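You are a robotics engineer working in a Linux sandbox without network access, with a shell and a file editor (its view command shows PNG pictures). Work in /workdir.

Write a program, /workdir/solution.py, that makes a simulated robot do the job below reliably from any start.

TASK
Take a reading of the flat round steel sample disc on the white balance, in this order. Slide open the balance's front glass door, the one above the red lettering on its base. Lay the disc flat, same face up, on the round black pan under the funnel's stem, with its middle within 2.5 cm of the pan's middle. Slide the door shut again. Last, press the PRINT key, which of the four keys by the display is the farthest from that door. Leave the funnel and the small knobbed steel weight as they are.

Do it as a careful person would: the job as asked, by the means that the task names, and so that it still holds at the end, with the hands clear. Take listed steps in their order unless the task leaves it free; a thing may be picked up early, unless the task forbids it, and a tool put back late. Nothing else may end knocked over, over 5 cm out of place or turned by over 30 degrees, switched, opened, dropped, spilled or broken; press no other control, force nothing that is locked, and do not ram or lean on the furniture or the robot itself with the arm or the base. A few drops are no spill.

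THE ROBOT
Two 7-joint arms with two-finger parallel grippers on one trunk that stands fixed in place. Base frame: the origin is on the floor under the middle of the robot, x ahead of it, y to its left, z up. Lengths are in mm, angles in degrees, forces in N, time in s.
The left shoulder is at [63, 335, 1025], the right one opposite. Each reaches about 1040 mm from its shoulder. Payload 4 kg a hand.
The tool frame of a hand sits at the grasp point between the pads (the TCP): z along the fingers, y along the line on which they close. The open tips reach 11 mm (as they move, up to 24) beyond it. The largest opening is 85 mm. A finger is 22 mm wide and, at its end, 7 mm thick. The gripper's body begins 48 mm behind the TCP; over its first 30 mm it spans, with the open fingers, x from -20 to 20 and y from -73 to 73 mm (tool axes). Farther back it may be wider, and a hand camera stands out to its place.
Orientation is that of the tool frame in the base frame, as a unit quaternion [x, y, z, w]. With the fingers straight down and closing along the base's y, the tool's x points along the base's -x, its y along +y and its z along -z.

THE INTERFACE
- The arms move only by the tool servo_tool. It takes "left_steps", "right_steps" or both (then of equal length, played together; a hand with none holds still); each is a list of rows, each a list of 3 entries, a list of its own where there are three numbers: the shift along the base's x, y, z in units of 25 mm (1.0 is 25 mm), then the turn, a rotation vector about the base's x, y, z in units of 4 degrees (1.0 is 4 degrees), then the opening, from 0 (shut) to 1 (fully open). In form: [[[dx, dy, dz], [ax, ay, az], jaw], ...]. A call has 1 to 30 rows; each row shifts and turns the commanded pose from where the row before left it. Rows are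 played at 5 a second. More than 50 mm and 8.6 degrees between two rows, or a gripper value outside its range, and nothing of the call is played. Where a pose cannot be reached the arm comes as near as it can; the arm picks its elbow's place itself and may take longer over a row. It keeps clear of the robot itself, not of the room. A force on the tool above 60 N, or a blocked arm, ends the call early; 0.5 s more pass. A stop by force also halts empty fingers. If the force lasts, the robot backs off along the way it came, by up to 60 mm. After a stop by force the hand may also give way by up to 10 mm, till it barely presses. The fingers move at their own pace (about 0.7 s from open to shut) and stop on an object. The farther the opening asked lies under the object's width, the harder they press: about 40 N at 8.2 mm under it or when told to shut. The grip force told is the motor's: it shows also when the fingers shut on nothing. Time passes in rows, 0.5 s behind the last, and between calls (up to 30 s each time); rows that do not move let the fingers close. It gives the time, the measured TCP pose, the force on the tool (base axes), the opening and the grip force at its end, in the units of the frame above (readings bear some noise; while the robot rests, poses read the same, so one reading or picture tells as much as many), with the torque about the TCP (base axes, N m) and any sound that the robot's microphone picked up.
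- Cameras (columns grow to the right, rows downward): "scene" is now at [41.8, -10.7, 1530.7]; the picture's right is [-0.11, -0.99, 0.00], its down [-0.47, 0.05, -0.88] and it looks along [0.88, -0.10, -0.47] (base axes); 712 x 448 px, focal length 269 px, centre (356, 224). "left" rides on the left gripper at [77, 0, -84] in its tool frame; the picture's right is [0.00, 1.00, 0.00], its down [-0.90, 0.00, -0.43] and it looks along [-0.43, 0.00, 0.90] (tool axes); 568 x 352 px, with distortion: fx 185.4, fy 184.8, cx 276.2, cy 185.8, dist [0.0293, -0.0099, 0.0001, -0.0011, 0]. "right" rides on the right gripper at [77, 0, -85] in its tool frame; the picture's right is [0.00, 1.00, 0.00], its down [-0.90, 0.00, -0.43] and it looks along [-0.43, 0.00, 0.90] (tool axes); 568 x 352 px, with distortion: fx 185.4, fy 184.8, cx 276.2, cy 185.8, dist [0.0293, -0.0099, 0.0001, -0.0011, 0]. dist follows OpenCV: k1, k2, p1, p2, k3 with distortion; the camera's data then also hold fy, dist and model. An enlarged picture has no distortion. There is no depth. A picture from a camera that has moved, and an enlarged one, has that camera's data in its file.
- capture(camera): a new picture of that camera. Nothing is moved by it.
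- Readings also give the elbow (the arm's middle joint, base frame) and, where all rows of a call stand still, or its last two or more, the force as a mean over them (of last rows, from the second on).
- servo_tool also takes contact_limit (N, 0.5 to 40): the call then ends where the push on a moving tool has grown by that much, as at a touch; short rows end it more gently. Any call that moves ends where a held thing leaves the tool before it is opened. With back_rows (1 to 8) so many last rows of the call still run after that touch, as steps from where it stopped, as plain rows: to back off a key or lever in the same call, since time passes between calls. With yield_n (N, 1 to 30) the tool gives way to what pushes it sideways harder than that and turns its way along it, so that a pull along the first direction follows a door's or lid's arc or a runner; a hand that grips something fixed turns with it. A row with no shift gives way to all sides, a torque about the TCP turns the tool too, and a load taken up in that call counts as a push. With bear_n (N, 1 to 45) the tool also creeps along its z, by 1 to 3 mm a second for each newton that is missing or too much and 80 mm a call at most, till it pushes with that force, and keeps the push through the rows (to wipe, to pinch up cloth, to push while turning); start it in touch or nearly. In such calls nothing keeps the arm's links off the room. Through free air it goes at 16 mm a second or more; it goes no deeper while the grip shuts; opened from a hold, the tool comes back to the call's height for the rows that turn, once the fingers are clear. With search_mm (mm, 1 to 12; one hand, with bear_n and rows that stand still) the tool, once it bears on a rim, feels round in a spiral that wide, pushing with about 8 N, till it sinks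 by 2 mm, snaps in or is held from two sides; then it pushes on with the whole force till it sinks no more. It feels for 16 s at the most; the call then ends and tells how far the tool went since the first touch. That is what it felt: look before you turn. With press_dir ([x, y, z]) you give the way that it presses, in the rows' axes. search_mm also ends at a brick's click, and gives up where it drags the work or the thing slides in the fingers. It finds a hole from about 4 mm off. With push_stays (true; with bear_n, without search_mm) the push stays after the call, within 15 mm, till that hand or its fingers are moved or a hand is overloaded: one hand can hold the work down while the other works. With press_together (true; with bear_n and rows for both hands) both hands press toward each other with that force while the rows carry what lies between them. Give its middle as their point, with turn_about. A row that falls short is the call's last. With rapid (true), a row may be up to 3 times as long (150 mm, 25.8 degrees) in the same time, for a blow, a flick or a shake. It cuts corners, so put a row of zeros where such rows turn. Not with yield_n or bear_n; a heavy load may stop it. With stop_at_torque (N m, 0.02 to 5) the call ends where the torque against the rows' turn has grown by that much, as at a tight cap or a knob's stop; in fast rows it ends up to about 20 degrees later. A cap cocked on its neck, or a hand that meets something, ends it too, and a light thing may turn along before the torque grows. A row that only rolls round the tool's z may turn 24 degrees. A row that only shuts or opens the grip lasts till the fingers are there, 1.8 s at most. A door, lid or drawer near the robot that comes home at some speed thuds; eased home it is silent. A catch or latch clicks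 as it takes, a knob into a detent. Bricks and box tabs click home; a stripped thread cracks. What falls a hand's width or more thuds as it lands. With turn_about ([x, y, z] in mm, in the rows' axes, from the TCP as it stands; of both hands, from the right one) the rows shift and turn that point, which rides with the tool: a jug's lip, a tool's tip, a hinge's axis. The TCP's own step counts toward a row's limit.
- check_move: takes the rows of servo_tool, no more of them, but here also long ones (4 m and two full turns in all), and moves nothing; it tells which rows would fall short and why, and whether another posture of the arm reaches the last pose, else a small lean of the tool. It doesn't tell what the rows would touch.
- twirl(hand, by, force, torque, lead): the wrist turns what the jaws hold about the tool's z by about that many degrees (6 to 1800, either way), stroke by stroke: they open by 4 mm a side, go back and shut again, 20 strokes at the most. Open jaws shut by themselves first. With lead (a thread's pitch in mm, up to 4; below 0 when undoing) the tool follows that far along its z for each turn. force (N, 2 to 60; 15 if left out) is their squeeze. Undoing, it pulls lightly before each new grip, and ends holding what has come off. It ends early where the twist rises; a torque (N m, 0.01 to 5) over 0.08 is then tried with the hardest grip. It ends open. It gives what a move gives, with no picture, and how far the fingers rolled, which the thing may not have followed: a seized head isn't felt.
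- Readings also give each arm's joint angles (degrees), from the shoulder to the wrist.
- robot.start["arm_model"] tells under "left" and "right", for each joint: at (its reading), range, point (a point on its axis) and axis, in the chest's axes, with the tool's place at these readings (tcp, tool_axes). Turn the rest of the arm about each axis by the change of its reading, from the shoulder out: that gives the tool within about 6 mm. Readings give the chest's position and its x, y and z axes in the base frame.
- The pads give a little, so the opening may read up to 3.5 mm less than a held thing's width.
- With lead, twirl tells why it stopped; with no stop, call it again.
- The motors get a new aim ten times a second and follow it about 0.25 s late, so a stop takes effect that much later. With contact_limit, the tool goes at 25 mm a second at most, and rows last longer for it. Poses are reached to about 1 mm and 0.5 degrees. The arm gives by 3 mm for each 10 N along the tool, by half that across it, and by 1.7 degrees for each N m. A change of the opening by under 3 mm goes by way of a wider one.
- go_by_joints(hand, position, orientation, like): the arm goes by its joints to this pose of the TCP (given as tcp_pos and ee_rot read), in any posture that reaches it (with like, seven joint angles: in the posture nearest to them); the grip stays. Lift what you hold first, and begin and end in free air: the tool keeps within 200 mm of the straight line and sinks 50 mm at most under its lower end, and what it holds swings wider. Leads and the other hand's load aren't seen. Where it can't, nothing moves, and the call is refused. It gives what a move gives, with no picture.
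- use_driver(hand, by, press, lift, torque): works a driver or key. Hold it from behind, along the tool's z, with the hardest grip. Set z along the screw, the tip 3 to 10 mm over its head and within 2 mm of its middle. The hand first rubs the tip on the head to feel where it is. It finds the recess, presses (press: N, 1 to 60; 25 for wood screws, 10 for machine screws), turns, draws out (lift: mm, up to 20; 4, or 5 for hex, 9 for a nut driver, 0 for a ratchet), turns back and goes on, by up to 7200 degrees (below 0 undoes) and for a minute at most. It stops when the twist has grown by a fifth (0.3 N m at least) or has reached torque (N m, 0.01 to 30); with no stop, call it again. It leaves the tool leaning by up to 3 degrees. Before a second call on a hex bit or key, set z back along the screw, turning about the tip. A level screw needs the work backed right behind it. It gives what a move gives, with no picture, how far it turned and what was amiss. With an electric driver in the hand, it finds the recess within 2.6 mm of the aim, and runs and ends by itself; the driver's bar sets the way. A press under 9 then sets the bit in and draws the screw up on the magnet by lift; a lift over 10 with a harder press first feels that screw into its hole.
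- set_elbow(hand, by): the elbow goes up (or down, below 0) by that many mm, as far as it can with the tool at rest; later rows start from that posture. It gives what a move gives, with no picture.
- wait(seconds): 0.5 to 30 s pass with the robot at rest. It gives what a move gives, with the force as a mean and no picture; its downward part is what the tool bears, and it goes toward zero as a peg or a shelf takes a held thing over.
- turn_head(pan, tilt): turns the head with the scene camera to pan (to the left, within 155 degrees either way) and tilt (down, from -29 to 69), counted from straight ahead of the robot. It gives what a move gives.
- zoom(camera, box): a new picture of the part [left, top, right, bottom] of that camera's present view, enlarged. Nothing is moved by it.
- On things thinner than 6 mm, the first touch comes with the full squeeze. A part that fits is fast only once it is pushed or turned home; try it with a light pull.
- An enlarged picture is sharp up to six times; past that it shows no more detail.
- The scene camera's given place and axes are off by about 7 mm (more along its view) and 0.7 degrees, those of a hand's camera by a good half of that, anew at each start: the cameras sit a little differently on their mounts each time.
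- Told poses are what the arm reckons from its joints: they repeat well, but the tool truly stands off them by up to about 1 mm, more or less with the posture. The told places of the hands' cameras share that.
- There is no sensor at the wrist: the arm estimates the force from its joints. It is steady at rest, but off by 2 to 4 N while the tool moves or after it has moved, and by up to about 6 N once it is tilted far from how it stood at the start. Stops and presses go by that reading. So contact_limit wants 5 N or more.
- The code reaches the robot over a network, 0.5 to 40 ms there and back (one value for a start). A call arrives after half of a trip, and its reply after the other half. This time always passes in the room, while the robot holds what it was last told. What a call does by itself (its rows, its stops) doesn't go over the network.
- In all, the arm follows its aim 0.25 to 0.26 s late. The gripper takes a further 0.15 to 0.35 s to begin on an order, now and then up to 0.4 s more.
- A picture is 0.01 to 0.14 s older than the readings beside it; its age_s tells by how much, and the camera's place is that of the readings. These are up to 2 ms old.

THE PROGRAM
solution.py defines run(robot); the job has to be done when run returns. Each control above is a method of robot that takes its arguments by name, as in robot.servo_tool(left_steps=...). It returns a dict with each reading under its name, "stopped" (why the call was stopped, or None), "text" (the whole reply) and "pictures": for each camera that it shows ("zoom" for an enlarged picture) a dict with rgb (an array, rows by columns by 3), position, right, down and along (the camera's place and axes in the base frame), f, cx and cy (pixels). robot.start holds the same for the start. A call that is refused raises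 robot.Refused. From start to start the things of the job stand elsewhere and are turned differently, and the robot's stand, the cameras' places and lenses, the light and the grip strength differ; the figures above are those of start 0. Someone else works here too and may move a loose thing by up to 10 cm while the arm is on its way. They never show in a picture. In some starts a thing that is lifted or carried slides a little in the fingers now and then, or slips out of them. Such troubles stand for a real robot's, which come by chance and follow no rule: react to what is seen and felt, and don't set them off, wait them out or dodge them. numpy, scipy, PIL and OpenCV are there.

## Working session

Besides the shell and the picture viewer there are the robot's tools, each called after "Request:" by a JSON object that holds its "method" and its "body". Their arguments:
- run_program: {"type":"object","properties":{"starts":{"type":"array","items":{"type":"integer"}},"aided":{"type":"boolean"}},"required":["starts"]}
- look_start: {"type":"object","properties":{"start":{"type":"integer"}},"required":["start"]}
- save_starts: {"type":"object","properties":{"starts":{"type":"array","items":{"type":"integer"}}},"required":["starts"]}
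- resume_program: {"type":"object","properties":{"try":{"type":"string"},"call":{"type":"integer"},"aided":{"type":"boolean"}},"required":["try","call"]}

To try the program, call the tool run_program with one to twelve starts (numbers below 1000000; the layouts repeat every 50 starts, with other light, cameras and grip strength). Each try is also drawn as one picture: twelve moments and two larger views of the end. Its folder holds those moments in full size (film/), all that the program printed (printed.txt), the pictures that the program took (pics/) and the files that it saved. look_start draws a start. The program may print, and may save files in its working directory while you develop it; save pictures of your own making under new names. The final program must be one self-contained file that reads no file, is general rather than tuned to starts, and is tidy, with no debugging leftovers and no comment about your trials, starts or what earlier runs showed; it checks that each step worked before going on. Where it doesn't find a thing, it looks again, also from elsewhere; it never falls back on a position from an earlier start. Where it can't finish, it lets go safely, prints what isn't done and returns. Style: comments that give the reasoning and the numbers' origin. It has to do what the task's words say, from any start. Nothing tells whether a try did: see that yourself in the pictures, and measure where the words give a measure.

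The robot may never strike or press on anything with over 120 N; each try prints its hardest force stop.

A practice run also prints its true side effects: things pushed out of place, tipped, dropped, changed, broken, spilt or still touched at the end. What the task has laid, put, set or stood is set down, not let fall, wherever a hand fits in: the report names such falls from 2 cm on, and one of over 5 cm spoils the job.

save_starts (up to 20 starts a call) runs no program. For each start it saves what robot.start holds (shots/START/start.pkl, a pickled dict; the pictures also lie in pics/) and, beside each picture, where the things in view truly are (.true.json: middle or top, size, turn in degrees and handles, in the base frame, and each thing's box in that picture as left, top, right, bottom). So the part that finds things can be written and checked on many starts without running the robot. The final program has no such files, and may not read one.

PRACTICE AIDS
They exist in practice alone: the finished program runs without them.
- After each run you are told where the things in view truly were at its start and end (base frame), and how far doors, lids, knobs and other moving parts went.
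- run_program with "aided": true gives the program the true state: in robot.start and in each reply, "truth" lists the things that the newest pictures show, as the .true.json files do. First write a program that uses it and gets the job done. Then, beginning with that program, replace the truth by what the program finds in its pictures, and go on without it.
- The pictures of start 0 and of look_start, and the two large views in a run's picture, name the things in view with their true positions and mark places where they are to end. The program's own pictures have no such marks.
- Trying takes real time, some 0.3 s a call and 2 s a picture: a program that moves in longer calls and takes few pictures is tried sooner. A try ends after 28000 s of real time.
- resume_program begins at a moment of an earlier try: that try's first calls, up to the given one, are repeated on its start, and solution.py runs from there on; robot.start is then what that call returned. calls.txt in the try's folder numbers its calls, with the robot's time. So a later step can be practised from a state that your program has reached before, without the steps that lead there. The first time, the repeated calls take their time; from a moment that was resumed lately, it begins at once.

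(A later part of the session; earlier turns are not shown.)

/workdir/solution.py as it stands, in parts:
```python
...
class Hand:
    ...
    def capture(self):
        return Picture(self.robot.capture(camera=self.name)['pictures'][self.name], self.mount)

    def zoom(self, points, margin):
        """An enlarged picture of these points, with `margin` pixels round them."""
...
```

Request:
{"method": "run_program", "body": {"starts": [5005,5107,5216,5333,5439,5542,5643,5746,5821,5925]}}

```text
start 5005: the program ran to its end; ended at 146 s after 97 calls; force stops 0; side effects: none; picture: runs/024_start5005/film.png
truly, at the start (base frame, mm): balance front door middle [492.0, 20.0, 1099.0], slid to 0.0 (shut 0.0, open 160.0); steel sample disc middle [176.0, -291.0, 914.0], turned 68.0 degrees; middle of the weighing pan top [575.0, 16.0, 1006.0], turned -90.0 degrees; balance print key middle [647.0, -155.0, 959.0], slid to -0.0 (shut 0.0, open 2.0); steel check weight middle [330.0, -254.0, 930.0], turned -90.0 degrees; weighing pan middle [587.0, 29.0, 998.0], slid to 0.0 (shut 0.0, open 3.0); analytical balance middle [587.0, -8.0, 1072.0], turned -90.0 degrees; balance power key middle [527.0, -155.0, 959.0], slid to -0.0 (shut 0.0, open 2.0); balance data plug middle [542.0, 174.0, 941.0], turned -90.0 degrees; balance far door middle [684.0, 17.0, 1089.0], slid to 0.0 (shut 0.0, open 160.0); analytical balance cord middle [428.0, 252.0, 919.0]; balance tare key middle [567.0, -155.0, 959.0], slid to -0.0 (shut 0.0, open 2.0); balance calibrate key middle [607.0, -155.0, 959.0], slid to -0.0 (shut 0.0, open 2.0); analytical balance plug middle [445.0, 320.0, 922.0], turned -90.0 degrees; grey data lead middle [546.0, 306.0, 920.0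]
truly, at the end (base frame, mm): balance front door middle [492.0, 20.0, 1099.0], slid to 0.0 (shut 0.0, open 160.0); steel sample disc middle [577.0, 16.0, 1010.0], turned 145.0 degrees; middle of the weighing pan top [575.0, 16.0, 1006.0], turned -90.0 degrees; balance print key middle [647.0, -155.0, 959.0], slid to -0.0 (shut 0.0, open 2.0); balance power key middle [527.0, -155.0, 959.0], slid to -0.0 (shut 0.0, open 2.0); balance tare key middle [567.0, -155.0, 959.0], slid to -0.0 (shut 0.0, open 2.0); balance calibrate key middle [607.0, -155.0, 959.0], slid to -0.0 (shut 0.0, open 2.0); steel check weight middle [330.0, -254.0, 930.0], turned -90.0 degrees; analytical balance middle [587.0, -8.0, 1072.0], turned -90.0 degrees; weighing pan middle [587.0, 29.0, 998.0], slid to 0.2 (shut 0.0, open 3.0); control pendant plug middle [225.0, 500.0, 922.0], turned -90.0 degrees; control pendant middle [485.0, 562.0, 1020.0], turned -74.0 degrees; control pendant cord middle [247.0, 482.0, 919.0]; balance far door middle [684.0, 17.0, 1089.0], slid to 0.0 (shut 0.0, open 160.0); glass vial middle [760.0, -278.0, 942.0], turned -90.0 degrees; glass vial middle [760.0, -306.0, 942.0], turned -53.0 degrees
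truly, parts that move: balance front door slides from 0 (shut) to 160 (open) mm: 0 at the start, 0 to 160 on the way, 0 at the end; balance print key slides from 0 (shut) to 2 (open) mm: -0 at the start, -0 to 1.5 on the way, -0 at the end; weighing pan slides from 0 (shut) to 3 (open) mm: 0 at the start, 0 to 0.3 on the way, 0.2 at the end; balance power key slides from 0 (shut) to 2 (open) mm: -0 at the start, -0 to -0 on the way, -0 at the end; balance far door slides from 0 (shut) to 160 (open) mm: 0 at the start, 0 to 0 on the way, 0 at the end; balance tare key slides from 0 (shut) to 2 (open) mm: -0 at the start, -0 to -0 on the way, -0 at the end; balance calibrate key slides from 0 (shut) to 2 (open) mm: -0 at the start, -0 to -0 on the way, -0 at the end
Done.

start 5107: the program ran to its end; ended at 193 s after 117 calls; force stops 0; side effects: none; picture: runs/024_start5107/film.png
truly, at the start (base frame, mm): balance front door middle [842.0, 170.0, 1099.0], slid to 0.0 (shut 0.0, open 160.0); steel sample disc middle [708.0, -232.0, 914.0], turned 84.0 degrees; balance print key middle [997.0, -5.0, 959.0], slid to -0.0 (shut 0.0, open 2.0)
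truly, at the end (base frame, mm): balance front door middle [842.0, 170.0, 1099.0], slid to 0.0 (shut 0.0, open 160.0); steel sample disc middle [927.0, 165.0, 1010.0], turned 87.0 degrees; middle of the weighing pan top [925.0, 166.0, 1006.0], turned -90.0 degrees; balance print key middle [997.0, -5.0, 959.0], slid to -0.0 (shut 0.0, open 2.0); balance power key middle [877.0, -5.0, 959.0], slid to -0.0 (shut 0.0, open 2.0); steel check weight middle [768.0, -150.0, 930.0], turned -90.0 degrees; balance tare key middle [917.0, -5.0, 959.0], slid to -0.0 (shut 0.0, open 2.0); balance calibrate key middle [957.0, -5.0, 959.0], slid to -0.0 (shut 0.0, open 2.0); analytical balance middle [937.0, 142.0, 1072.0], turned -90.0 degrees; weighing pan middle [937.0, 179.0, 998.0], slid to 0.2 (shut 0.0, open 3.0); balance far door middle [1034.0, 166.0, 1089.0], slid to 0.0 (shut 0.0, open 160.0); glass vial middle [1110.0, -128.0, 942.0], turned -90.0 degrees; glass vial middle [1110.0, -156.0, 942.0], turned -53.0 degrees; glass vial middle [1109.0, -185.0, 942.0], turned -16.0 degrees; glass vial middle [1143.0, -128.0, 942.0], turned 21.0 degrees; glass vial middle [1142.0, -157.0, 942.0], turned 58.0 degrees
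truly, parts that move: balance front door slides from 0 (shut) to 160 (open) mm: 0 at the start, 0 to 160 on the way, 0 at the end; balance print key slides from 0 (shut) to 2 (open) mm: -0 at the start, -0 to 1.5 on the way, -0 at the end; sample number dial turns from 0 (shut) to 180 (open) degrees: 0 at the start, 0 to 0 on the way, 0 at the end; balance power key slides from 0 (shut) to 2 (open) mm: -0 at the start, -0 to -0 on the way, -0 at the end; balance tare key slides from 0 (shut) to 2 (open) mm: -0 at the start, -0 to -0 on the way, -0 at the end; balance calibrate key slides from 0 (shut) to 2 (open) mm: -0 at the start, -0 to -0 on the way, -0 at the end; weighing pan slides from 0 (shut) to 3 (open) mm: 0 at the start, 0 to 0.3 on the way, 0.2 at the end; balance far door slides from 0 (shut) to 160 (open) mm: 0 at the start, 0 to 0 on the way, 0 at the end
Done.

start 5216: the program ran to its end; ended at 164 s after 117 calls; force stops 0; side effects: none; picture: runs/024_start5216/film.png
truly, at the start (base frame, mm): balance front door middle [542.0, 70.0, 1099.0], slid to 0.0 (shut 0.0, open 160.0); steel sample disc middle [442.0, -424.0, 914.0], turned 167.0 degrees; balance print key middle [697.0, -105.0, 959.0], slid to -0.0 (shut 0.0, open 2.0); red stop button middle [437.0, 505.0, 1117.0], slid to 0.0 (shut 0.0, open 5.0); sample number dial middle [395.0, 597.0, 1050.0], turned to 0.0 degrees (shut 0.0, open 180.0); control pendant plug middle [275.0, 550.0, 922.0], turned -90.0 degrees; control pendant cord middle [297.0, 532.0, 919.0]; control pendant middle [535.0, 612.0, 1020.0], turned -74.0 degrees; balance power key middle [577.0, -105.0, 959.0], slid to -0.0 (shut 0.0, open 2.0); analytical balance plug middle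 [495.0, 370.0, 922.0], turned -90.0 degrees; pendant data plug middle [574.0, 488.0, 935.0], turned -74.0 degrees; steel check weight middle [380.0, -403.0, 930.0], turned -90.0 degrees; balance tare key middle [617.0, -105.0, 959.0], slid to -0.0 (shut 0.0, open 2.0); analytical balance cord middle [478.0, 302.0, 919.0]; balance calibrate key middle [657.0, -105.0, 959.0], slid to -0.0 (shut 0.0, open 2.0); grey data lead middle [596.0, 356.0, 920.0]
truly, at the end (base frame, mm): balance front door middle [542.0, 70.0, 1099.0], slid to 0.0 (shut 0.0, open 160.0); steel sample disc middle [627.0, 64.0, 1010.0], turned -133.0 degrees; middle of the weighing pan top [625.0, 66.0, 1006.0], turned -90.0 degrees; balance print key middle [697.0, -105.0, 959.0], slid to -0.0 (shut 0.0, open 2.0); balance power key middle [577.0, -105.0, 959.0], slid to -0.0 (shut 0.0, open 2.0); balance tare key middle [617.0, -105.0, 959.0], slid to -0.0 (shut 0.0, open 2.0); red stop button middle [437.0, 505.0, 1117.0], slid to 0.0 (shut 0.0, open 5.0); balance calibrate key middle [657.0, -105.0, 959.0], slid to -0.0 (shut 0.0, open 2.0); sample number dial middle [395.0, 597.0, 1050.0], turned to 0.0 degrees (shut 0.0, open 180.0); analytical balance middle [637.0, 42.0, 1072.0], turned -90.0 degrees; weighing pan middle [637.0, 79.0, 998.0], slid to 0.2 (shut 0.0, open 3.0); control pendant plug middle [275.0, 550.0, 922.0], turned -90.0 degrees; control pendant cord middle [297.0, 532.0, 919.0]; steel check weight middle [380.0, -403.0, 930.0], turned -90.0 degrees; balance far door middle [734.0, 67.0, 1089.0], slid to 0.0 (shut 0.0, open 160.0); control pendant middle [535.0, 612.0, 1020.0], turned -74.0 degrees
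truly, parts that move: balance front door slides from 0 (shut) to 160 (open) mm: 0 at the start, 0 to 160 on the way, 0 at the end; balance print key slides from 0 (shut) to 2 (open) mm: -0 at the start, -0 to 1.5 on the way, -0 at the end; red stop button slides from 0 (shut) to 5 (open) mm: 0 at the start, 0 to 0 on the way, 0 at the end; sample number dial turns from 0 (shut) to 180 (open) degrees: 0 at the start, 0 to 0 on the way, 0 at the end; balance power key slides from 0 (shut) to 2 (open) mm: -0 at the start, -0 to -0 on the way, -0 at the end; balance tare key slides from 0 (shut) to 2 (open) mm: -0 at the start, -0 to -0 on the way, -0 at the end; balance calibrate key slides from 0 (shut) to 2 (open) mm: -0 at the start, -0 to -0 on the way, -0 at the end; weighing pan slides from 0 (shut) to 3 (open) mm: 0 at the start, 0 to 0.3 on the way, 0.2 at the end
Done.

start 5333: the program ran to its end; ended at 125 s after 85 calls; force stops 0; side effects: none; picture: runs/024_start5333/film.png
truly, at the start (base frame, mm): balance front door middle [642.0, 70.0, 1099.0], slid to 0.0 (shut 0.0, open 160.0); steel sample disc middle [575.0, -15.0, 914.0], turned 153.0 degrees; middle of the weighing pan top [725.0, 66.0, 1006.0], turned -90.0 degrees; balance print key middle [797.0, -105.0, 959.0], slid to -0.0 (shut 0.0, open 2.0); steel check weight middle [437.0, -250.0, 930.0], turned -90.0 degrees; analytical balance cord middle [578.0, 302.0, 919.0]; balance power key middle [677.0, -105.0, 959.0], slid to -0.0 (shut 0.0, open 2.0); weighing pan middle [737.0, 79.0, 998.0], slid to 0.0 (shut 0.0, open 3.0); analytical balance middle [737.0, 42.0, 1072.0], turned -90.0 degrees; balance data plug middle [692.0, 224.0, 941.0], turned -90.0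 degrees; red stop button middle [537.0, 505.0, 1117.0], slid to 0.0 (shut 0.0, open 5.0); balance tare key middle [717.0, -105.0, 959.0], slid to -0.0 (shut 0.0, open 2.0); analytical balance plug middle [595.0, 370.0, 922.0], turned -90.0 degrees
truly, at the end (base frame, mm): balance front door middle [642.0, 70.0, 1099.0], slid to 0.0 (shut 0.0, open 160.0); steel sample disc middle [727.0, 65.0, 1010.0], turned 170.0 degrees; middle of the weighing pan top [725.0, 66.0, 1006.0], turned -90.0 degrees; balance print key middle [797.0, -105.0, 959.0], slid to -0.0 (shut 0.0, open 2.0); balance power key middle [677.0, -105.0, 959.0], slid to -0.0 (shut 0.0, open 2.0); balance tare key middle [717.0, -105.0, 959.0], slid to -0.0 (shut 0.0, open 2.0); balance calibrate key middle [757.0, -105.0, 959.0], slid to -0.0 (shut 0.0, open 2.0); steel check weight middle [437.0, -250.0, 930.0], turned -90.0 degrees; sample number dial middle [495.0, 597.0, 1050.0], turned to 0.0 degrees (shut 0.0, open 180.0); analytical balance middle [737.0, 42.0, 1072.0], turned -90.0 degrees; red stop button middle [537.0, 505.0, 1117.0], slid to 0.0 (shut 0.0, open 5.0); weighing pan middle [737.0, 79.0, 998.0], slid to 0.2 (shut 0.0, open 3.0); control pendant plug middle [375.0, 550.0, 922.0], turned -90.0 degrees; control pendant cord middle [397.0, 532.0, 919.0]; balance far door middle [834.0, 66.0, 1089.0], slid to 0.0 (shut 0.0, open 160.0); balance data plug middle [692.0, 224.0, 941.0], turned -90.0 degrees
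truly, parts that move: balance front door slides from 0 (shut) to 160 (open) mm: 0 at the start, 0 to 160 on the way, 0 at the end; balance print key slides from 0 (shut) to 2 (open) mm: -0 at the start, -0 to -0 on the way, -0 at the end; balance power key slides from 0 (shut) to 2 (open) mm: -0 at the start, -0 to -0 on the way, -0 at the end; weighing pan slides from 0 (shut) to 3 (open) mm: 0 at the start, 0 to 0.3 on the way, 0.2 at the end; red stop button slides from 0 (shut) to 5 (open) mm: 0 at the start, 0 to 0 on the way, 0 at the end; balance tare key slides from 0 (shut) to 2 (open) mm: -0 at the start, -0 to -0 on the way, -0 at the end; sample number dial turns from 0 (shut) to 180 (open) degrees: 0 at the start, 0 to 0 on the way, 0 at the end; balance calibrate key slides from 0 (shut) to 2 (open) mm: -0 at the start, -0 to -0 on the way, -0 at the end
Done.

start 5439: the program ran to its end; ended at 187 s after 130 calls; force stops 0; side effects: none; picture: runs/024_start5439/film.png
truly, at the start (base frame, mm): balance front door middle [492.0, 120.0, 1099.0], slid to 0.0 (shut 0.0, open 160.0); steel sample disc middle [327.0, -428.0, 914.0], turned 100.0 degrees; middle of the weighing pan top [575.0, 116.0, 1006.0], turned -90.0 degrees; balance print key middle [647.0, -55.0, 959.0], slid to -0.0 (shut 0.0, open 2.0); red stop button middle [387.0, 555.0, 1117.0], slid to 0.0 (shut 0.0, open 5.0); sample number dial middle [345.0, 647.0, 1050.0], turned to 0.0 degrees (shut 0.0, open 180.0); control pendant middle [485.0, 662.0, 1020.0], turned -74.0 degrees; control pendant plug middle [225.0, 600.0, 922.0], turned -90.0 degrees; control pendant cord middle [247.0, 582.0, 919.0]; balance power key middle [527.0, -55.0, 959.0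], slid to -0.0 (shut 0.0, open 2.0); analytical balance plug middle [445.0, 420.0, 922.0], turned -90.0 degrees; pendant data plug middle [524.0, 539.0, 935.0], turned -74.0 degrees; balance tare key middle [567.0, -55.0, 959.0], slid to -0.0 (shut 0.0, open 2.0); steel check weight middle [330.0, -360.0, 930.0], turned -90.0 degrees; analytical balance cord middle [428.0, 352.0, 919.0]; balance calibrate key middle [607.0, -55.0, 959.0], slid to -0.0 (shut 0.0, open 2.0)
truly, at the end (base frame, mm): balance front door middle [492.0, 120.0, 1099.0], slid to 0.0 (shut 0.0, open 160.0); analytical balance middle [587.0, 92.0, 1072.0], turned -90.0 degrees; weighing pan middle [587.0, 129.0, 998.0], slid to 0.2 (shut 0.0, open 3.0); acrylic cabinet door middle [558.0, -682.0, 1163.0], turned to 0.0 degrees (shut 0.0, open 100.0); steel check weight middle [330.0, -360.0, 930.0], turned -90.0 degrees; balance far door middle [684.0, 117.0, 1089.0], slid to 0.0 (shut 0.0, open 160.0); glass vial middle [760.0, -178.0, 942.0], turned -90.0 degrees; glass vial middle [760.0, -206.0, 942.0], turned -53.0 degrees; glass vial middle [759.0, -235.0, 942.0], turned -16.0 degrees; glass vial middle [793.0, -178.0, 942.0], turned 21.0 degrees; glass vial middle [792.0, -207.0, 942.0], turned 58.0 degrees; glass vial middle [792.0, -235.0, 942.0], turned 95.0 degrees; glass vial middle [825.0, -179.0, 942.0], turned 132.0 degrees; balance data plug middle [542.0, 274.0, 941.0], turned -90.0 degrees; glass vial middle [825.0, -207.0, 942.0], turned 169.0 degrees; glass vial middle [824.0, -236.0, 942.0], turned -154.0 degrees
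truly, parts that move: balance front door slides from 0 (shut) to 160 (open) mm: 0 at the start, 0 to 160 on the way, 0 at the end; balance print key slides from 0 (shut) to 2 (open) mm: -0 at the start, -0 to -0 on the way, -0 at the end; red stop button slides from 0 (shut) to 5 (open) mm: 0 at the start, 0 to 0 on the way, 0 at the end; sample number dial turns from 0 (shut) to 180 (open) degrees: 0 at the start, 0 to 0 on the way, 0 at the end; balance power key slides from 0 (shut) to 2 (open) mm: -0 at the start, -0 to -0 on the way, -0 at the end; balance tare key slides from 0 (shut) to 2 (open) mm: -0 at the start, -0 to -0 on the way, -0 at the end; balance calibrate key slides from 0 (shut) to 2 (open) mm: -0 at the start, -0 to -0 on the way, -0 at the end; weighing pan slides from 0 (shut) to 3 (open) mm: 0 at the start, 0 to 0.4 on the way, 0.2 at the end
Done.

start 5542: the program ran to its end; ended at 214 s after 173 calls; force stops 0; side effects: none; picture: runs/024_start5542/film.png
truly, at the start (base frame, mm): balance front door middle [492.0, 120.0, 1099.0], slid to 0.0 (shut 0.0, open 160.0); steel sample disc middle [220.0, 211.0, 914.0], turned -128.0 degrees; middle of the weighing pan top [575.0, 116.0, 1006.0], turned -90.0 degrees; balance print key middle [647.0, -55.0, 959.0], slid to -0.0 (shut 0.0, open 2.0); steel check weight middle [330.0, -130.0, 930.0], turned -90.0 degrees; balance power key middle [527.0, -55.0, 959.0], slid to -0.0 (shut 0.0, open 2.0); balance tare key middle [567.0, -55.0, 959.0], slid to -0.0 (shut 0.0, open 2.0); weighing pan middle [587.0, 129.0, 998.0], slid to 0.0 (shut 0.0, open 3.0); balance calibrate key middle [607.0, -55.0, 959.0], slid to -0.0 (shut 0.0, open 2.0); analytical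 balance middle [587.0, 92.0, 1072.0], turned -90.0 degrees; analytical balance cord middle [428.0, 352.0, 919.0]; balance data plug middle [542.0, 274.0, 941.0], turned -90.0 degrees; analytical balance plug middle [445.0, 420.0, 922.0], turned -90.0 degrees; balance far door middle [684.0, 117.0, 1089.0], slid to 0.0 (shut 0.0, open 160.0); red stop button middle [387.0, 555.0, 1117.0], slid to 0.0 (shut 0.0, open 5.0); grey data lead middle [546.0, 406.0, 920.0]
truly, at the end (base frame, mm): balance front door middle [492.0, 120.0, 1099.0], slid to 0.0 (shut 0.0, open 160.0); steel sample disc middle [577.0, 113.0, 1010.0], turned -127.0 degrees; middle of the weighing pan top [575.0, 116.0, 1006.0], turned -90.0 degrees; balance power key middle [527.0, -55.0, 959.0], slid to -0.0 (shut 0.0, open 2.0); steel check weight middle [330.0, -130.0, 930.0], turned -90.0 degrees; analytical balance middle [587.0, 92.0, 1072.0], turned -90.0 degrees; weighing pan middle [587.0, 129.0, 998.0], slid to 0.2 (shut 0.0, open 3.0); acrylic cabinet door middle [558.0, -682.0, 1163.0], turned to 0.0 degrees (shut 0.0, open 100.0); balance far door middle [684.0, 117.0, 1089.0], slid to 0.0 (shut 0.0, open 160.0); balance data plug middle [542.0, 274.0, 941.0], turned -90.0 degrees; black vial rack middle [841.0, -207.0, 923.0], turned -91.0 degrees; glass vial middle [858.0, -179.0, 942.0], turned -117.0 degrees; glass vial middle [857.0, -208.0, 942.0], turned -80.0 degrees; glass vial middle [857.0, -236.0, 942.0], turned -43.0 degrees
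truly, parts that move: balance front door slides from 0 (shut) to 160 (open) mm: 0 at the start, 0 to 160 on the way, 0 at the end; balance print key slides from 0 (shut) to 2 (open) mm: -0 at the start, -0 to 1.5 on the way, -0 at the end; balance power key slides from 0 (shut) to 2 (open) mm: -0 at the start, -0 to -0 on the way, -0 at the end; balance tare key slides from 0 (shut) to 2 (open) mm: -0 at the start, -0 to -0 on the way, -0 at the end; weighing pan slides from 0 (shut) to 3 (open) mm: 0 at the start, 0 to 0.5 on the way, 0.2 at the end; balance calibrate key slides from 0 (shut) to 2 (open) mm: -0 at the start, -0 to -0 on the way, -0 at the end; balance far door slides from 0 (shut) to 160 (open) mm: 0 at the start, 0 to 0 on the way, 0 at the end; red stop button slides from 0 (shut) to 5 (open) mm: 0 at the start, 0 to 0 on the way, 0 at the end
The disc slipped out of the fingers.
The disc slipped out of the fingers.
Done.

start 5643: the program ran to its end; ended at 189 s after 132 calls; force stops 0; side effects: none; picture: runs/024_start5643/film.png
truly, at the start (base frame, mm): balance front door middle [492.0, 170.0, 1099.0], slid to 0.0 (shut 0.0, open 160.0); steel sample disc middle [220.0, -91.0, 914.0], turned 69.0 degrees; middle of the weighing pan top [575.0, 166.0, 1006.0], turned -90.0 degrees; balance print key middle [647.0, -5.0, 959.0], slid to -0.0 (shut 0.0, open 2.0); red stop button middle [387.0, 605.0, 1117.0], slid to 0.0 (shut 0.0, open 5.0); sample number dial middle [345.0, 697.0, 1050.0], turned to 0.0 degrees (shut 0.0, open 180.0); control pendant plug middle [225.0, 650.0, 922.0], turned -90.0 degrees; control pendant cord middle [247.0, 632.0, 919.0]; balance power key middle [527.0, -5.0, 959.0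], slid to -0.0 (shut 0.0, open 2.0); control pendant middle [485.0, 712.0, 1020.0], turned -74.0 degrees; balance tare key middle [567.0, -5.0, 959.0], slid to -0.0 (shut 0.0, open 2.0); balance calibrate key middle [607.0, -5.0, 959.0], slid to -0.0 (shut 0.0, open 2.0); analytical balance plug middle [445.0, 470.0, 922.0], turned -90.0 degrees; steel check weight middle [183.0, -150.0, 930.0], turned -90.0 degrees; pendant data plug middle [524.0, 589.0, 935.0], turned -74.0 degrees; analytical balance middle [587.0, 142.0, 1072.0], turned -90.0 degrees
truly, at the end (base frame, mm): balance front door middle [492.0, 170.0, 1099.0], slid to 0.0 (shut 0.0, open 160.0); steel sample disc middle [577.0, 164.0, 1010.0], turned 124.0 degrees; middle of the weighing pan top [575.0, 166.0, 1006.0], turned -90.0 degrees; balance print key middle [647.0, -5.0, 959.0], slid to -0.0 (shut 0.0, open 2.0); balance power key middle [527.0, -5.0, 959.0], slid to -0.0 (shut 0.0, open 2.0); balance tare key middle [567.0, -5.0, 959.0], slid to -0.0 (shut 0.0, open 2.0); balance calibrate key middle [607.0, -5.0, 959.0], slid to -0.0 (shut 0.0, open 2.0); analytical balance middle [587.0, 142.0, 1072.0], turned -90.0 degrees; acrylic cabinet door middle [558.0, -632.0, 1163.0], turned to 0.0 degrees (shut 0.0, open 100.0); weighing pan middle [587.0, 179.0, 998.0], slid to 0.2 (shut 0.0, open 3.0); steel check weight middle [183.0, -150.0, 930.0], turned -90.0 degrees; balance far door middle [684.0, 167.0, 1089.0], slid to 0.0 (shut 0.0, open 160.0); glass vial middle [760.0, -128.0, 942.0], turned -90.0 degrees; glass vial middle [760.0, -156.0, 942.0], turned -53.0 degrees; glass vial middle [759.0, -185.0, 942.0], turned -16.0 degrees; glass vial middle [793.0, -128.0, 942.0],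 turned 21.0 degrees
truly, parts that move: balance front door slides from 0 (shut) to 160 (open) mm: 0 at the start, 0 to 160 on the way, 0 at the end; balance print key slides from 0 (shut) to 2 (open) mm: -0 at the start, -0 to 1.5 on the way, -0 at the end; red stop button slides from 0 (shut) to 5 (open) mm: 0 at the start, 0 to 0 on the way, 0 at the end; sample number dial turns from 0 (shut) to 180 (open) degrees: 0 at the start, 0 to 0 on the way, 0 at the end; balance power key slides from 0 (shut) to 2 (open) mm: -0 at the start, -0 to -0 on the way, -0 at the end; balance tare key slides from 0 (shut) to 2 (open) mm: -0 at the start, -0 to -0 on the way, -0 at the end; balance calibrate key slides from 0 (shut) to 2 (open) mm: -0 at the start, -0 to -0 on the way, -0 at the end; weighing pan slides from 0 (shut) to 3 (open) mm: 0 at the start, 0 to 1 on the way, 0.2 at the end
The disc slipped out of the fingers.
Done.

start 5746: the program ran to its end; ended at 159 s after 117 calls; force stops 0; side effects: none; picture: runs/024_start5746/film.png
truly, at the start (base frame, mm): balance front door middle [642.0, 70.0, 1099.0], slid to 0.0 (shut 0.0, open 160.0); steel sample disc middle [459.0, 243.0, 914.0], turned -112.0 degrees; middle of the weighing pan top [725.0, 66.0, 1006.0], turned -90.0 degrees; balance print key middle [797.0, -105.0, 959.0], slid to -0.0 (shut 0.0, open 2.0); steel check weight middle [480.0, -63.0, 930.0], turned -90.0 degrees; red stop button middle [537.0, 505.0, 1117.0], slid to 0.0 (shut 0.0, open 5.0); analytical balance cord middle [578.0, 302.0, 919.0]; balance power key middle [677.0, -105.0, 959.0], slid to -0.0 (shut 0.0, open 2.0); analytical balance plug middle [595.0, 370.0, 922.0], turned -90.0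 degrees; balance tare key middle [717.0, -105.0, 959.0], slid to -0.0 (shut 0.0, open 2.0); balance data plug middle [692.0, 224.0, 941.0], turned -90.0 degrees
truly, at the end (base frame, mm): balance front door middle [642.0, 70.0, 1099.0], slid to 0.0 (shut 0.0, open 160.0); steel sample disc middle [727.0, 66.0, 1010.0], turned -114.0 degrees; middle of the weighing pan top [725.0, 66.0, 1006.0], turned -90.0 degrees; balance print key middle [797.0, -105.0, 959.0], slid to -0.0 (shut 0.0, open 2.0); balance power key middle [677.0, -105.0, 959.0], slid to -0.0 (shut 0.0, open 2.0); balance tare key middle [717.0, -105.0, 959.0], slid to -0.0 (shut 0.0, open 2.0); balance calibrate key middle [757.0, -105.0, 959.0], slid to -0.0 (shut 0.0, open 2.0); steel check weight middle [480.0, -63.0, 930.0], turned -90.0 degrees; sample number dial middle [495.0, 597.0, 1050.0], turned to 0.0 degrees (shut 0.0, open 180.0); analytical balance middle [737.0, 42.0, 1072.0], turned -90.0 degrees; red stop button middle [537.0, 505.0, 1117.0], slid to 0.0 (shut 0.0, open 5.0); weighing pan middle [737.0, 79.0, 998.0], slid to 0.2 (shut 0.0, open 3.0); control pendant plug middle [375.0, 550.0, 922.0], turned -90.0 degrees; control pendant cord middle [397.0, 532.0, 919.0]; balance far door middle [834.0, 66.0, 1089.0], slid to 0.0 (shut 0.0, open 160.0); glass vial middle [910.0, -228.0, 942.0], turned -90.0 degrees
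truly, parts that move: balance front door slides from 0 (shut) to 160 (open) mm: 0 at the start, 0 to 160 on the way, 0 at the end; balance print key slides from 0 (shut) to 2 (open) mm: -0 at the start, -0 to 1.5 on the way, -0 at the end; red stop button slides from 0 (shut) to 5 (open) mm: 0 at the start, 0 to 0 on the way, 0 at the end; balance power key slides from 0 (shut) to 2 (open) mm: -0 at the start, -0 to -0 on the way, -0 at the end; balance tare key slides from 0 (shut) to 2 (open) mm: -0 at the start, -0 to -0 on the way, -0 at the end; sample number dial turns from 0 (shut) to 180 (open) degrees: 0 at the start, 0 to 0 on the way, 0 at the end; balance calibrate key slides from 0 (shut) to 2 (open) mm: -0 at the start, -0 to -0 on the way, -0 at the end; weighing pan slides from 0 (shut) to 3 (open) mm: 0 at the start, 0 to 0.9 on the way, 0.2 at the end
The disc slipped out of the fingers.
Done.

start 5821: the program ran to its end; ended at 136 s after 93 calls; force stops 0; side effects: none; picture: runs/024_start5821/film.png
truly, at the start (base frame, mm): balance front door middle [492.0, 20.0, 1099.0], slid to 0.0 (shut 0.0, open 160.0); steel sample disc middle [232.0, -182.0, 914.0], turned -39.0 degrees; middle of the weighing pan top [575.0, 16.0, 1006.0], turned -90.0 degrees; balance print key middle [647.0, -155.0, 959.0], slid to -0.0 (shut 0.0, open 2.0); weighing pan middle [587.0, 29.0, 998.0], slid to 0.0 (shut 0.0, open 3.0); steel check weight middle [295.0, -300.0, 930.0], turned -90.0 degrees; analytical balance middle [587.0, -8.0, 1072.0], turned -90.0 degrees; balance data plug middle [542.0, 174.0, 941.0], turned -90.0 degrees; analytical balance cord middle [428.0, 252.0, 919.0]; balance power key middle [527.0,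 -155.0, 959.0], slid to -0.0 (shut 0.0, open 2.0); balance far door middle [684.0, 17.0, 1089.0], slid to 0.0 (shut 0.0, open 160.0); analytical balance plug middle [445.0, 320.0, 922.0], turned -90.0 degrees; red stop button middle [387.0, 455.0, 1117.0], slid to 0.0 (shut 0.0, open 5.0); balance tare key middle [567.0, -155.0, 959.0], slid to -0.0 (shut 0.0, open 2.0); grey data lead middle [546.0, 306.0, 920.0]; balance calibrate key middle [607.0, -155.0, 959.0], slid to -0.0 (shut 0.0, open 2.0)
truly, at the end (base frame, mm): balance front door middle [492.0, 20.0, 1099.0], slid to 0.0 (shut 0.0, open 160.0); steel sample disc middle [576.0, 12.0, 1010.0], turned 19.0 degrees; middle of the weighing pan top [575.0, 16.0, 1006.0], turned -90.0 degrees; balance print key middle [647.0, -155.0, 959.0], slid to -0.0 (shut 0.0, open 2.0); balance power key middle [527.0, -155.0, 959.0], slid to -0.0 (shut 0.0, open 2.0); balance tare key middle [567.0, -155.0, 959.0], slid to -0.0 (shut 0.0, open 2.0); sample number dial middle [345.0, 547.0, 1050.0], turned to 0.0 degrees (shut 0.0, open 180.0); red stop button middle [387.0, 455.0, 1117.0], slid to 0.0 (shut 0.0, open 5.0); balance calibrate key middle [607.0, -155.0, 959.0], slid to -0.0 (shut 0.0, open 2.0); steel check weight middle [295.0, -300.0, 930.0], turned -90.0 degrees; analytical balance middle [587.0, -8.0, 1072.0], turned -90.0 degrees; weighing pan middle [587.0, 29.0, 998.0], slid to 0.2 (shut 0.0, open 3.0); control pendant middle [485.0, 562.0, 1020.0], turned -74.0 degrees; control pendant plug middle [225.0, 500.0, 922.0], turned -90.0 degrees; control pendant cord middle [247.0, 482.0, 919.0]; balance far door middle [684.0, 17.0, 1089.0], slid to 0.0 (shut 0.0, open 160.0)
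truly, parts that move: balance front door slides from 0 (shut) to 160 (open) mm: 0 at the start, 0 to 160 on the way, 0 at the end; balance print key slides from 0 (shut) to 2 (open) mm: -0 at the start, -0 to -0 on the way, -0 at the end; weighing pan slides from 0 (shut) to 3 (open) mm: 0 at the start, 0 to 0.3 on the way, 0.2 at the end; balance power key slides from 0 (shut) to 2 (open) mm: -0 at the start, -0 to -0 on the way, -0 at the end; balance far door slides from 0 (shut) to 160 (open) mm: 0 at the start, 0 to 0 on the way, 0 at the end; red stop button slides from 0 (shut) to 5 (open) mm: 0 at the start, 0 to 0 on the way, 0 at the end; balance tare key slides from 0 (shut) to 2 (open) mm: -0 at the start, -0 to -0 on the way, -0 at the end; balance calibrate key slides from 0 (shut) to 2 (open) mm: -0 at the start, -0 to -0 on the way, -0 at the end
Done.

start 5925: the program ran to its end; ended at 134 s after 92 calls; force stops 0; side effects: none; picture: runs/024_start5925/film.png
truly, at the start (base frame, mm): balance front door middle [792.0, 120.0, 1099.0], slid to 0.0 (shut 0.0, open 160.0); steel sample disc middle [681.0, -113.0, 914.0], turned -46.0 degrees; balance print key middle [947.0, -55.0, 959.0], slid to -0.0 (shut 0.0, open 2.0); steel check weight middle [630.0, -319.0, 930.0], turned -90.0 degrees
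truly, at the end (base frame, mm): balance front door middle [792.0, 120.0, 1099.0], slid to 0.0 (shut 0.0, open 160.0); steel sample disc middle [877.0, 115.0, 1010.0], turned -17.0 degrees; middle of the weighing pan top [875.0, 116.0, 1006.0], turned -90.0 degrees; balance print key middle [947.0, -55.0, 959.0], slid to -0.0 (shut 0.0, open 2.0); balance power key middle [827.0, -55.0, 959.0], slid to -0.0 (shut 0.0, open 2.0); balance tare key middle [867.0, -55.0, 959.0], slid to -0.0 (shut 0.0, open 2.0); balance calibrate key middle [907.0, -55.0, 959.0], slid to -0.0 (shut 0.0, open 2.0); analytical balance middle [887.0, 92.0, 1072.0], turned -90.0 degrees; steel check weight middle [630.0, -319.0, 930.0], turned -90.0 degrees; weighing pan middle [887.0, 129.0, 998.0], slid to 0.2 (shut 0.0, open 3.0); balance far door middle [984.0, 116.0, 1089.0], slid to 0.0 (shut 0.0, open 160.0); glass vial middle [1060.0, -178.0, 942.0], turned -90.0 degrees; glass vial middle [1060.0, -206.0, 942.0], turned -53.0 degrees; control pendant plug middle [525.0, 600.0, 922.0], turned -90.0 degrees; glass vial middle [1059.0, -235.0, 942.0], turned -16.0 degrees; glass vial middle [1093.0, -178.0, 942.0], turned 21.0 degrees
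truly, parts that move: balance front door slides from 0 (shut) to 160 (open) mm: 0 at the start, 0 to 160 on the way, 0 at the end; balance print key slides from 0 (shut) to 2 (open) mm: -0 at the start, -0 to 1.5 on the way, -0 at the end; sample number dial turns from 0 (shut) to 180 (open) degrees: 0 at the start, 0 to 0 on the way, 0 at the end; balance power key slides from 0 (shut) to 2 (open) mm: -0 at the start, -0 to -0 on the way, -0 at the end; balance tare key slides from 0 (shut) to 2 (open) mm: -0 at the start, -0 to -0 on the way, -0 at the end; balance calibrate key slides from 0 (shut) to 2 (open) mm: -0 at the start, -0 to -0 on the way, -0 at the end; weighing pan slides from 0 (shut) to 3 (open) mm: 0 at the start, 0 to 0.4 on the way, 0.2 at the end; balance far door slides from 0 (shut) to 160 (open) mm: 0 at the start, 0 to 0 on the way, 0 at the end
Done.
```

View /workdir/runs/024_start5439/film.png

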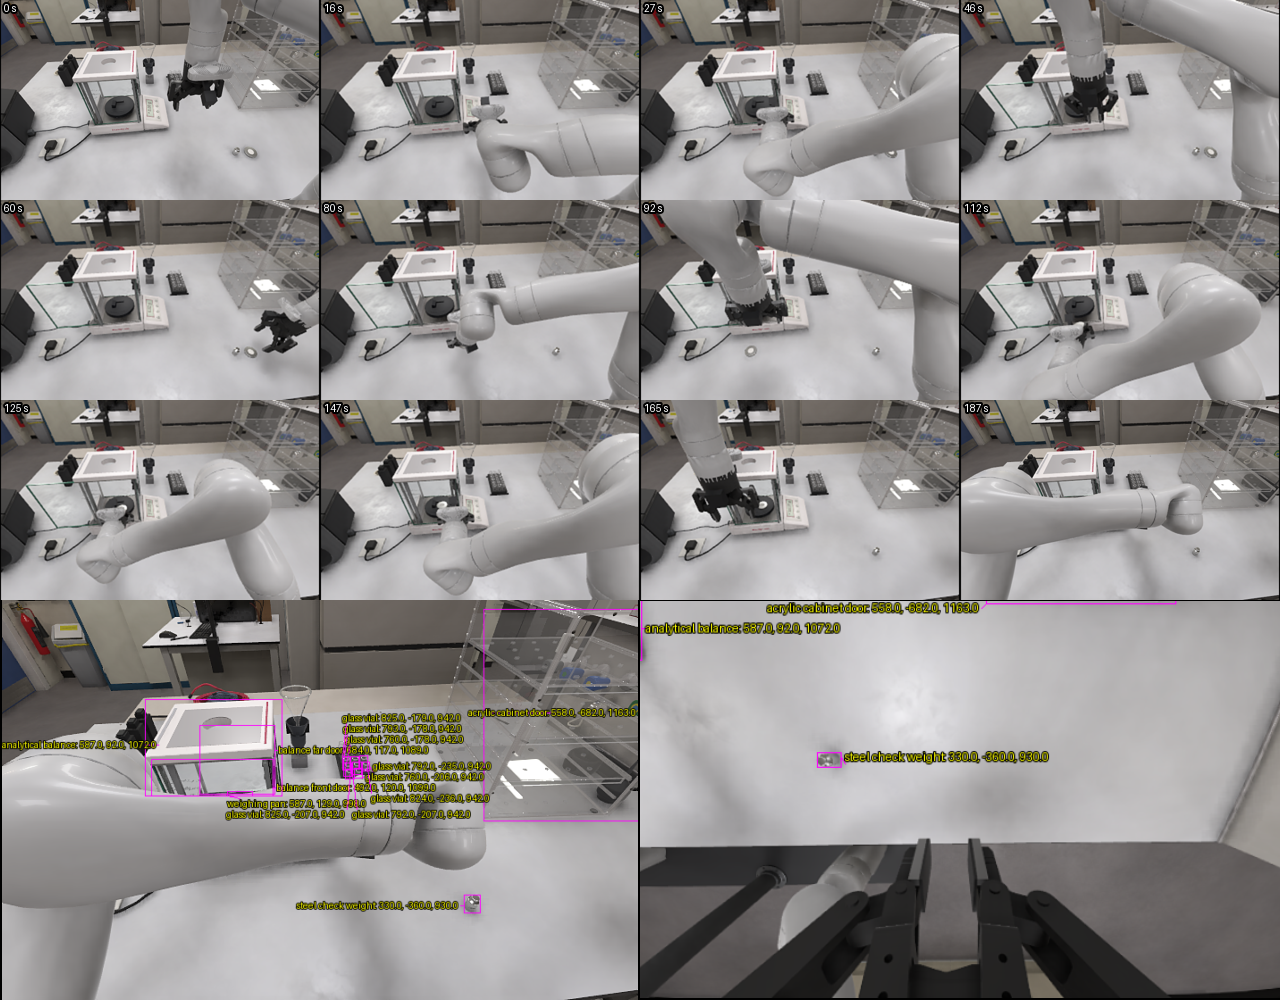

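```bash
cd /workdir; cp solution.py dev/final_v2.py; for s in 5333 5439 5821; do echo == $s; ls runs/024_start$s runs/024_start$s/film; tail -8 runs/024_start$s/calls.txt | cut -c1-330; done
```

```text
== 5333
runs/024_start5333:
calls.txt
film
film.png
pics
printed.txt
solution.py

runs/024_start5333/film:
00_0s.png
01_10s.png
02_25s.png
03_40s.png
04_52s.png
05_62s.png
06_67s.png
07_79s.png
08_89s.png
09_102s.png
10_115s.png
11_125s.png
78 111.5 s check_move
79 113.9 s servo_tool
80 115.2 s servo_tool
81 117.7 s servo_tool
82 119.0 s servo_tool
83 121.3 s servo_tool
84 122.4 s servo_tool
85 125.1 s servo_tool
== 5439
runs/024_start5439:
calls.txt
film
film.png
pics
printed.txt
solution.py

runs/024_start5439/film:
00_0s.png
01_16s.png
02_27s.png
03_46s.png
04_60s.png
05_80s.png
06_92s.png
07_112s.png
08_125s.png
09_147s.png
10_165s.png
11_187s.png
123 174.7 s servo_tool
124 175.4 s servo_tool
125 177.1 s servo_tool
126 179.6 s servo_tool
127 180.9 s servo_tool
128 183.3 s servo_tool
129 184.4 s servo_tool
130 186.9 s servo_tool
== 5821
runs/024_start5821:
calls.txt
film
film.png
pics
printed.txt
solution.py

runs/024_start5821/film:
00_0s.png
01_10s.png
02_21s.png
03_34s.png
04_46s.png
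05_57s.png
06_75s.png
07_86s.png
08_100s.png
09_112s.png
10_126s.png
11_136s.png
86 122.5 s check_move
87 124.6 s servo_tool
88 125.9 s servo_tool
89 128.6 s servo_tool
90 129.9 s servo_tool
91 132.4 s servo_tool
92 133.6 s servo_tool
93 136.1 s servo_tool
```

```bash
cd /workdir; cat > dev/probe_key.py <<'EOF'
import numpy as np
from scipy.spatial.transform import Rotation as R
LEVEL = np.array([[0, 0, 1], [0, -1, 0], [1, 0, 0]])
def show(tag, reply):
    out = []
    for t in reply.get('truth', []):
        s = str(t)
        if 'print' in s or 'sample disc' in s:
            out.append({k: v for k, v in t.items() if k not in ('box', 'size', 'handles')} if isinstance(t, dict) else s)
    print(tag, out)
def go(robot, name, reply, pos, axes):
    p = np.array(reply[name + '_tcp_pos']); r = R.from_quat(reply[name + '_ee_rot'])
    d = np.array(pos) - p; w = (R.from_matrix(axes) * r.inv()).as_rotvec(degrees=True)
    n = int(min(30, max(np.linalg.norm(d) / 30, np.linalg.norm(w) / 6, 1) + 1))
    return robot.servo_tool(**{name + '_steps': [[(d / n / 25).tolist(), (w / n / 4).tolist(), 1.0]] * n})
def run(robot):
    s = robot.start
    print('heard', s.get('heard'), 'L', s['left_tcp_pos'], s['left_force'], 'R', s['right_tcp_pos'], s['right_force'])
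    presser = 'left' if s['left_tcp_pos'][2] < s['right_tcp_pos'][2] else 'right'
    other = 'right' if presser == 'left' else 'left'
    tip = np.array(s[presser + '_tcp_pos'])
    show('own', robot.capture(camera=presser))
    show('own zoom', robot.zoom(camera=presser, box=[226, 150, 326, 290]))
    if other == 'right':
        ax = R.from_euler('ZXY', [70, 0, 35], degrees=True).as_matrix() @ LEVEL
        r = go(robot, other, s, tip + [-20, -230, 110], ax)
    else:
        ax = R.from_euler('ZXY', [-15, 0, 30], degrees=True).as_matrix() @ LEVEL
        r = go(robot, other, s, [tip[0] - 230, tip[1] + 330, 1200], ax)
    print(r['stopped'])
    show('other', robot.capture(camera=other))
    show('other zoom', robot.zoom(camera=other, box=[200, 60, 360, 220]))
EOF
cp dev/probe_key.py solution.py
```

```text
(no output)
```

Request:
{"method": "resume_program", "body": {"try": "024_start5439", "call": 128, "aided": true}}

```text
start 5439: the program ran to its end; ended at 188 s after 5 calls; force stops 0; side effects: balance print is still touched; picture: runs/025_start5439/film.png
truly, at the start (base frame, mm): balance front door middle [492.0, 120.0, 1099.0], slid to 0.0 (shut 0.0, open 160.0); steel sample disc middle [327.0, -428.0, 914.0], turned 100.0 degrees; middle of the weighing pan top [575.0, 116.0, 1006.0], turned -90.0 degrees; balance print key middle [647.0, -55.0, 959.0], slid to -0.0 (shut 0.0, open 2.0); red stop button middle [387.0, 555.0, 1117.0], slid to 0.0 (shut 0.0, open 5.0); sample number dial middle [345.0, 647.0, 1050.0], turned to 0.0 degrees (shut 0.0, open 180.0); control pendant middle [485.0, 662.0, 1020.0], turned -74.0 degrees; control pendant plug middle [225.0, 600.0, 922.0], turned -90.0 degrees; control pendant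 cord middle [247.0, 582.0, 919.0]; balance power key middle [527.0, -55.0, 959.0], slid to -0.0 (shut 0.0, open 2.0); analytical balance plug middle [445.0, 420.0, 922.0], turned -90.0 degrees; pendant data plug middle [524.0, 539.0, 935.0], turned -74.0 degrees; balance tare key middle [567.0, -55.0, 959.0], slid to -0.0 (shut 0.0, open 2.0); steel check weight middle [330.0, -360.0, 930.0], turned -90.0 degrees; analytical balance cord middle [428.0, 352.0, 919.0]; balance calibrate key middle [607.0, -55.0, 959.0], slid to -0.0 (shut 0.0, open 2.0)
truly, at the end (base frame, mm): balance front door middle [492.0, 120.0, 1099.0], slid to 0.0 (shut 0.0, open 160.0); steel sample disc middle [577.0, 114.0, 1010.0], turned 26.0 degrees; middle of the weighing pan top [575.0, 116.0, 1006.0], turned -90.0 degrees; balance print key middle [647.0, -55.0, 958.0], slid to 1.5 (shut 0.0, open 2.0); balance calibrate key middle [607.0, -55.0, 959.0], slid to -0.0 (shut 0.0, open 2.0); balance tare key middle [567.0, -55.0, 959.0], slid to -0.0 (shut 0.0, open 2.0); balance power key middle [527.0, -55.0, 959.0], slid to -0.0 (shut 0.0, open 2.0); glass vial middle [760.0, -178.0, 942.0], turned -90.0 degrees; analytical balance middle [587.0, 92.0, 1072.0], turned -90.0 degrees; glass vial middle [760.0, -206.0, 942.0], turned -53.0 degrees; glass vial middle [793.0, -178.0, 942.0], turned 21.0 degrees; weighing pan middle [587.0, 129.0, 998.0], slid to 0.2 (shut 0.0, open 3.0); balance far door middle [684.0, 117.0, 1089.0], slid to 0.0 (shut 0.0, open 160.0); glass vial middle [759.0, -235.0, 942.0], turned -16.0 degrees; glass vial middle [792.0, -207.0, 942.0], turned 58.0 degrees; glass vial middle [825.0, -179.0, 942.0], turned 132.0 degrees
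truly, parts that move: balance front door slides from 0 (shut) to 160 (open) mm: 0 at the start, 0 to 160 on the way, 0 at the end; balance print key slides from 0 (shut) to 2 (open) mm: -0 at the start, -0 to 1.5 on the way, 1.5 at the end; red stop button slides from 0 (shut) to 5 (open) mm: 0 at the start, 0 to 0 on the way, 0 at the end; sample number dial turns from 0 (shut) to 180 (open) degrees: 0 at the start, 0 to 0 on the way, 0 at the end; balance power key slides from 0 (shut) to 2 (open) mm: -0 at the start, -0 to -0 on the way, -0 at the end; balance tare key slides from 0 (shut) to 2 (open) mm: -0 at the start, -0 to -0 on the way, -0 at the end; balance calibrate key slides from 0 (shut) to 2 (open) mm: -0 at the start, -0 to -0 on the way, -0 at the end; weighing pan slides from 0 (shut) to 3 (open) mm: 0 at the start, 0 to 0.4 on the way, 0.2 at the end
heard click L [640.6, -63.1, 984.2] [0.3, -1.1, 5.4] R [299.5, -570.3, 1209.3] [0.0, -0.9, 0.8]
own [{'name': 'steel sample disc', 'centre': [577.0, 114.0, 1010.0], 'yaw': 26.0, 'tilt': 0, 'foot_top_z': [1006.0, 1014.0]}, {'name': 'balance print key', 'centre': [647.0, -55.0, 958.0], 'moves': 'slides', 'axis': [0.0, 0.28, -0.96], 'now': 1.5, 'shut_open': [0.0, 2.0]}]
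own zoom [{'name': 'steel sample disc', 'centre': [577.0, 114.0, 1010.0], 'yaw': 26.0, 'tilt': 0, 'foot_top_z': [1006.0, 1014.0]}, {'name': 'balance print key', 'centre': [647.0, -55.0, 958.0], 'moves': 'slides', 'axis': [0.0, 0.28, -0.96], 'now': 1.5, 'shut_open': [0.0, 2.0]}]
stopped in row 15 (right hand): the arm was blocked (forearm on something outside); the commanded pose is now the measured one
other [{'name': 'steel sample disc', 'centre': [577.0, 114.0, 1010.0], 'yaw': 26.0, 'tilt': 0, 'foot_top_z': [1006.0, 1014.0]}]
other zoom [{'name': 'steel sample disc', 'centre': [577.0, 114.0, 1010.0], 'yaw': 26.0, 'tilt': 0, 'foot_top_z': [1006.0, 1014.0]}, {'name': 'balance print key', 'centre': [647.0, -55.0, 958.0], 'moves': 'slides', 'axis': [0.0, 0.28, -0.96], 'now': 1.5, 'shut_open': [0.0, 2.0]}]
```

```bash
cd /workdir; python - <<'EOF'
s=open('dev/probe_key.py').read()
s=s[:s.index("    if other == 'right':")]
open('dev/probe_key.py','w').write(s)
EOF
cp dev/probe_key.py solution.py
```

```text
(no output)
```

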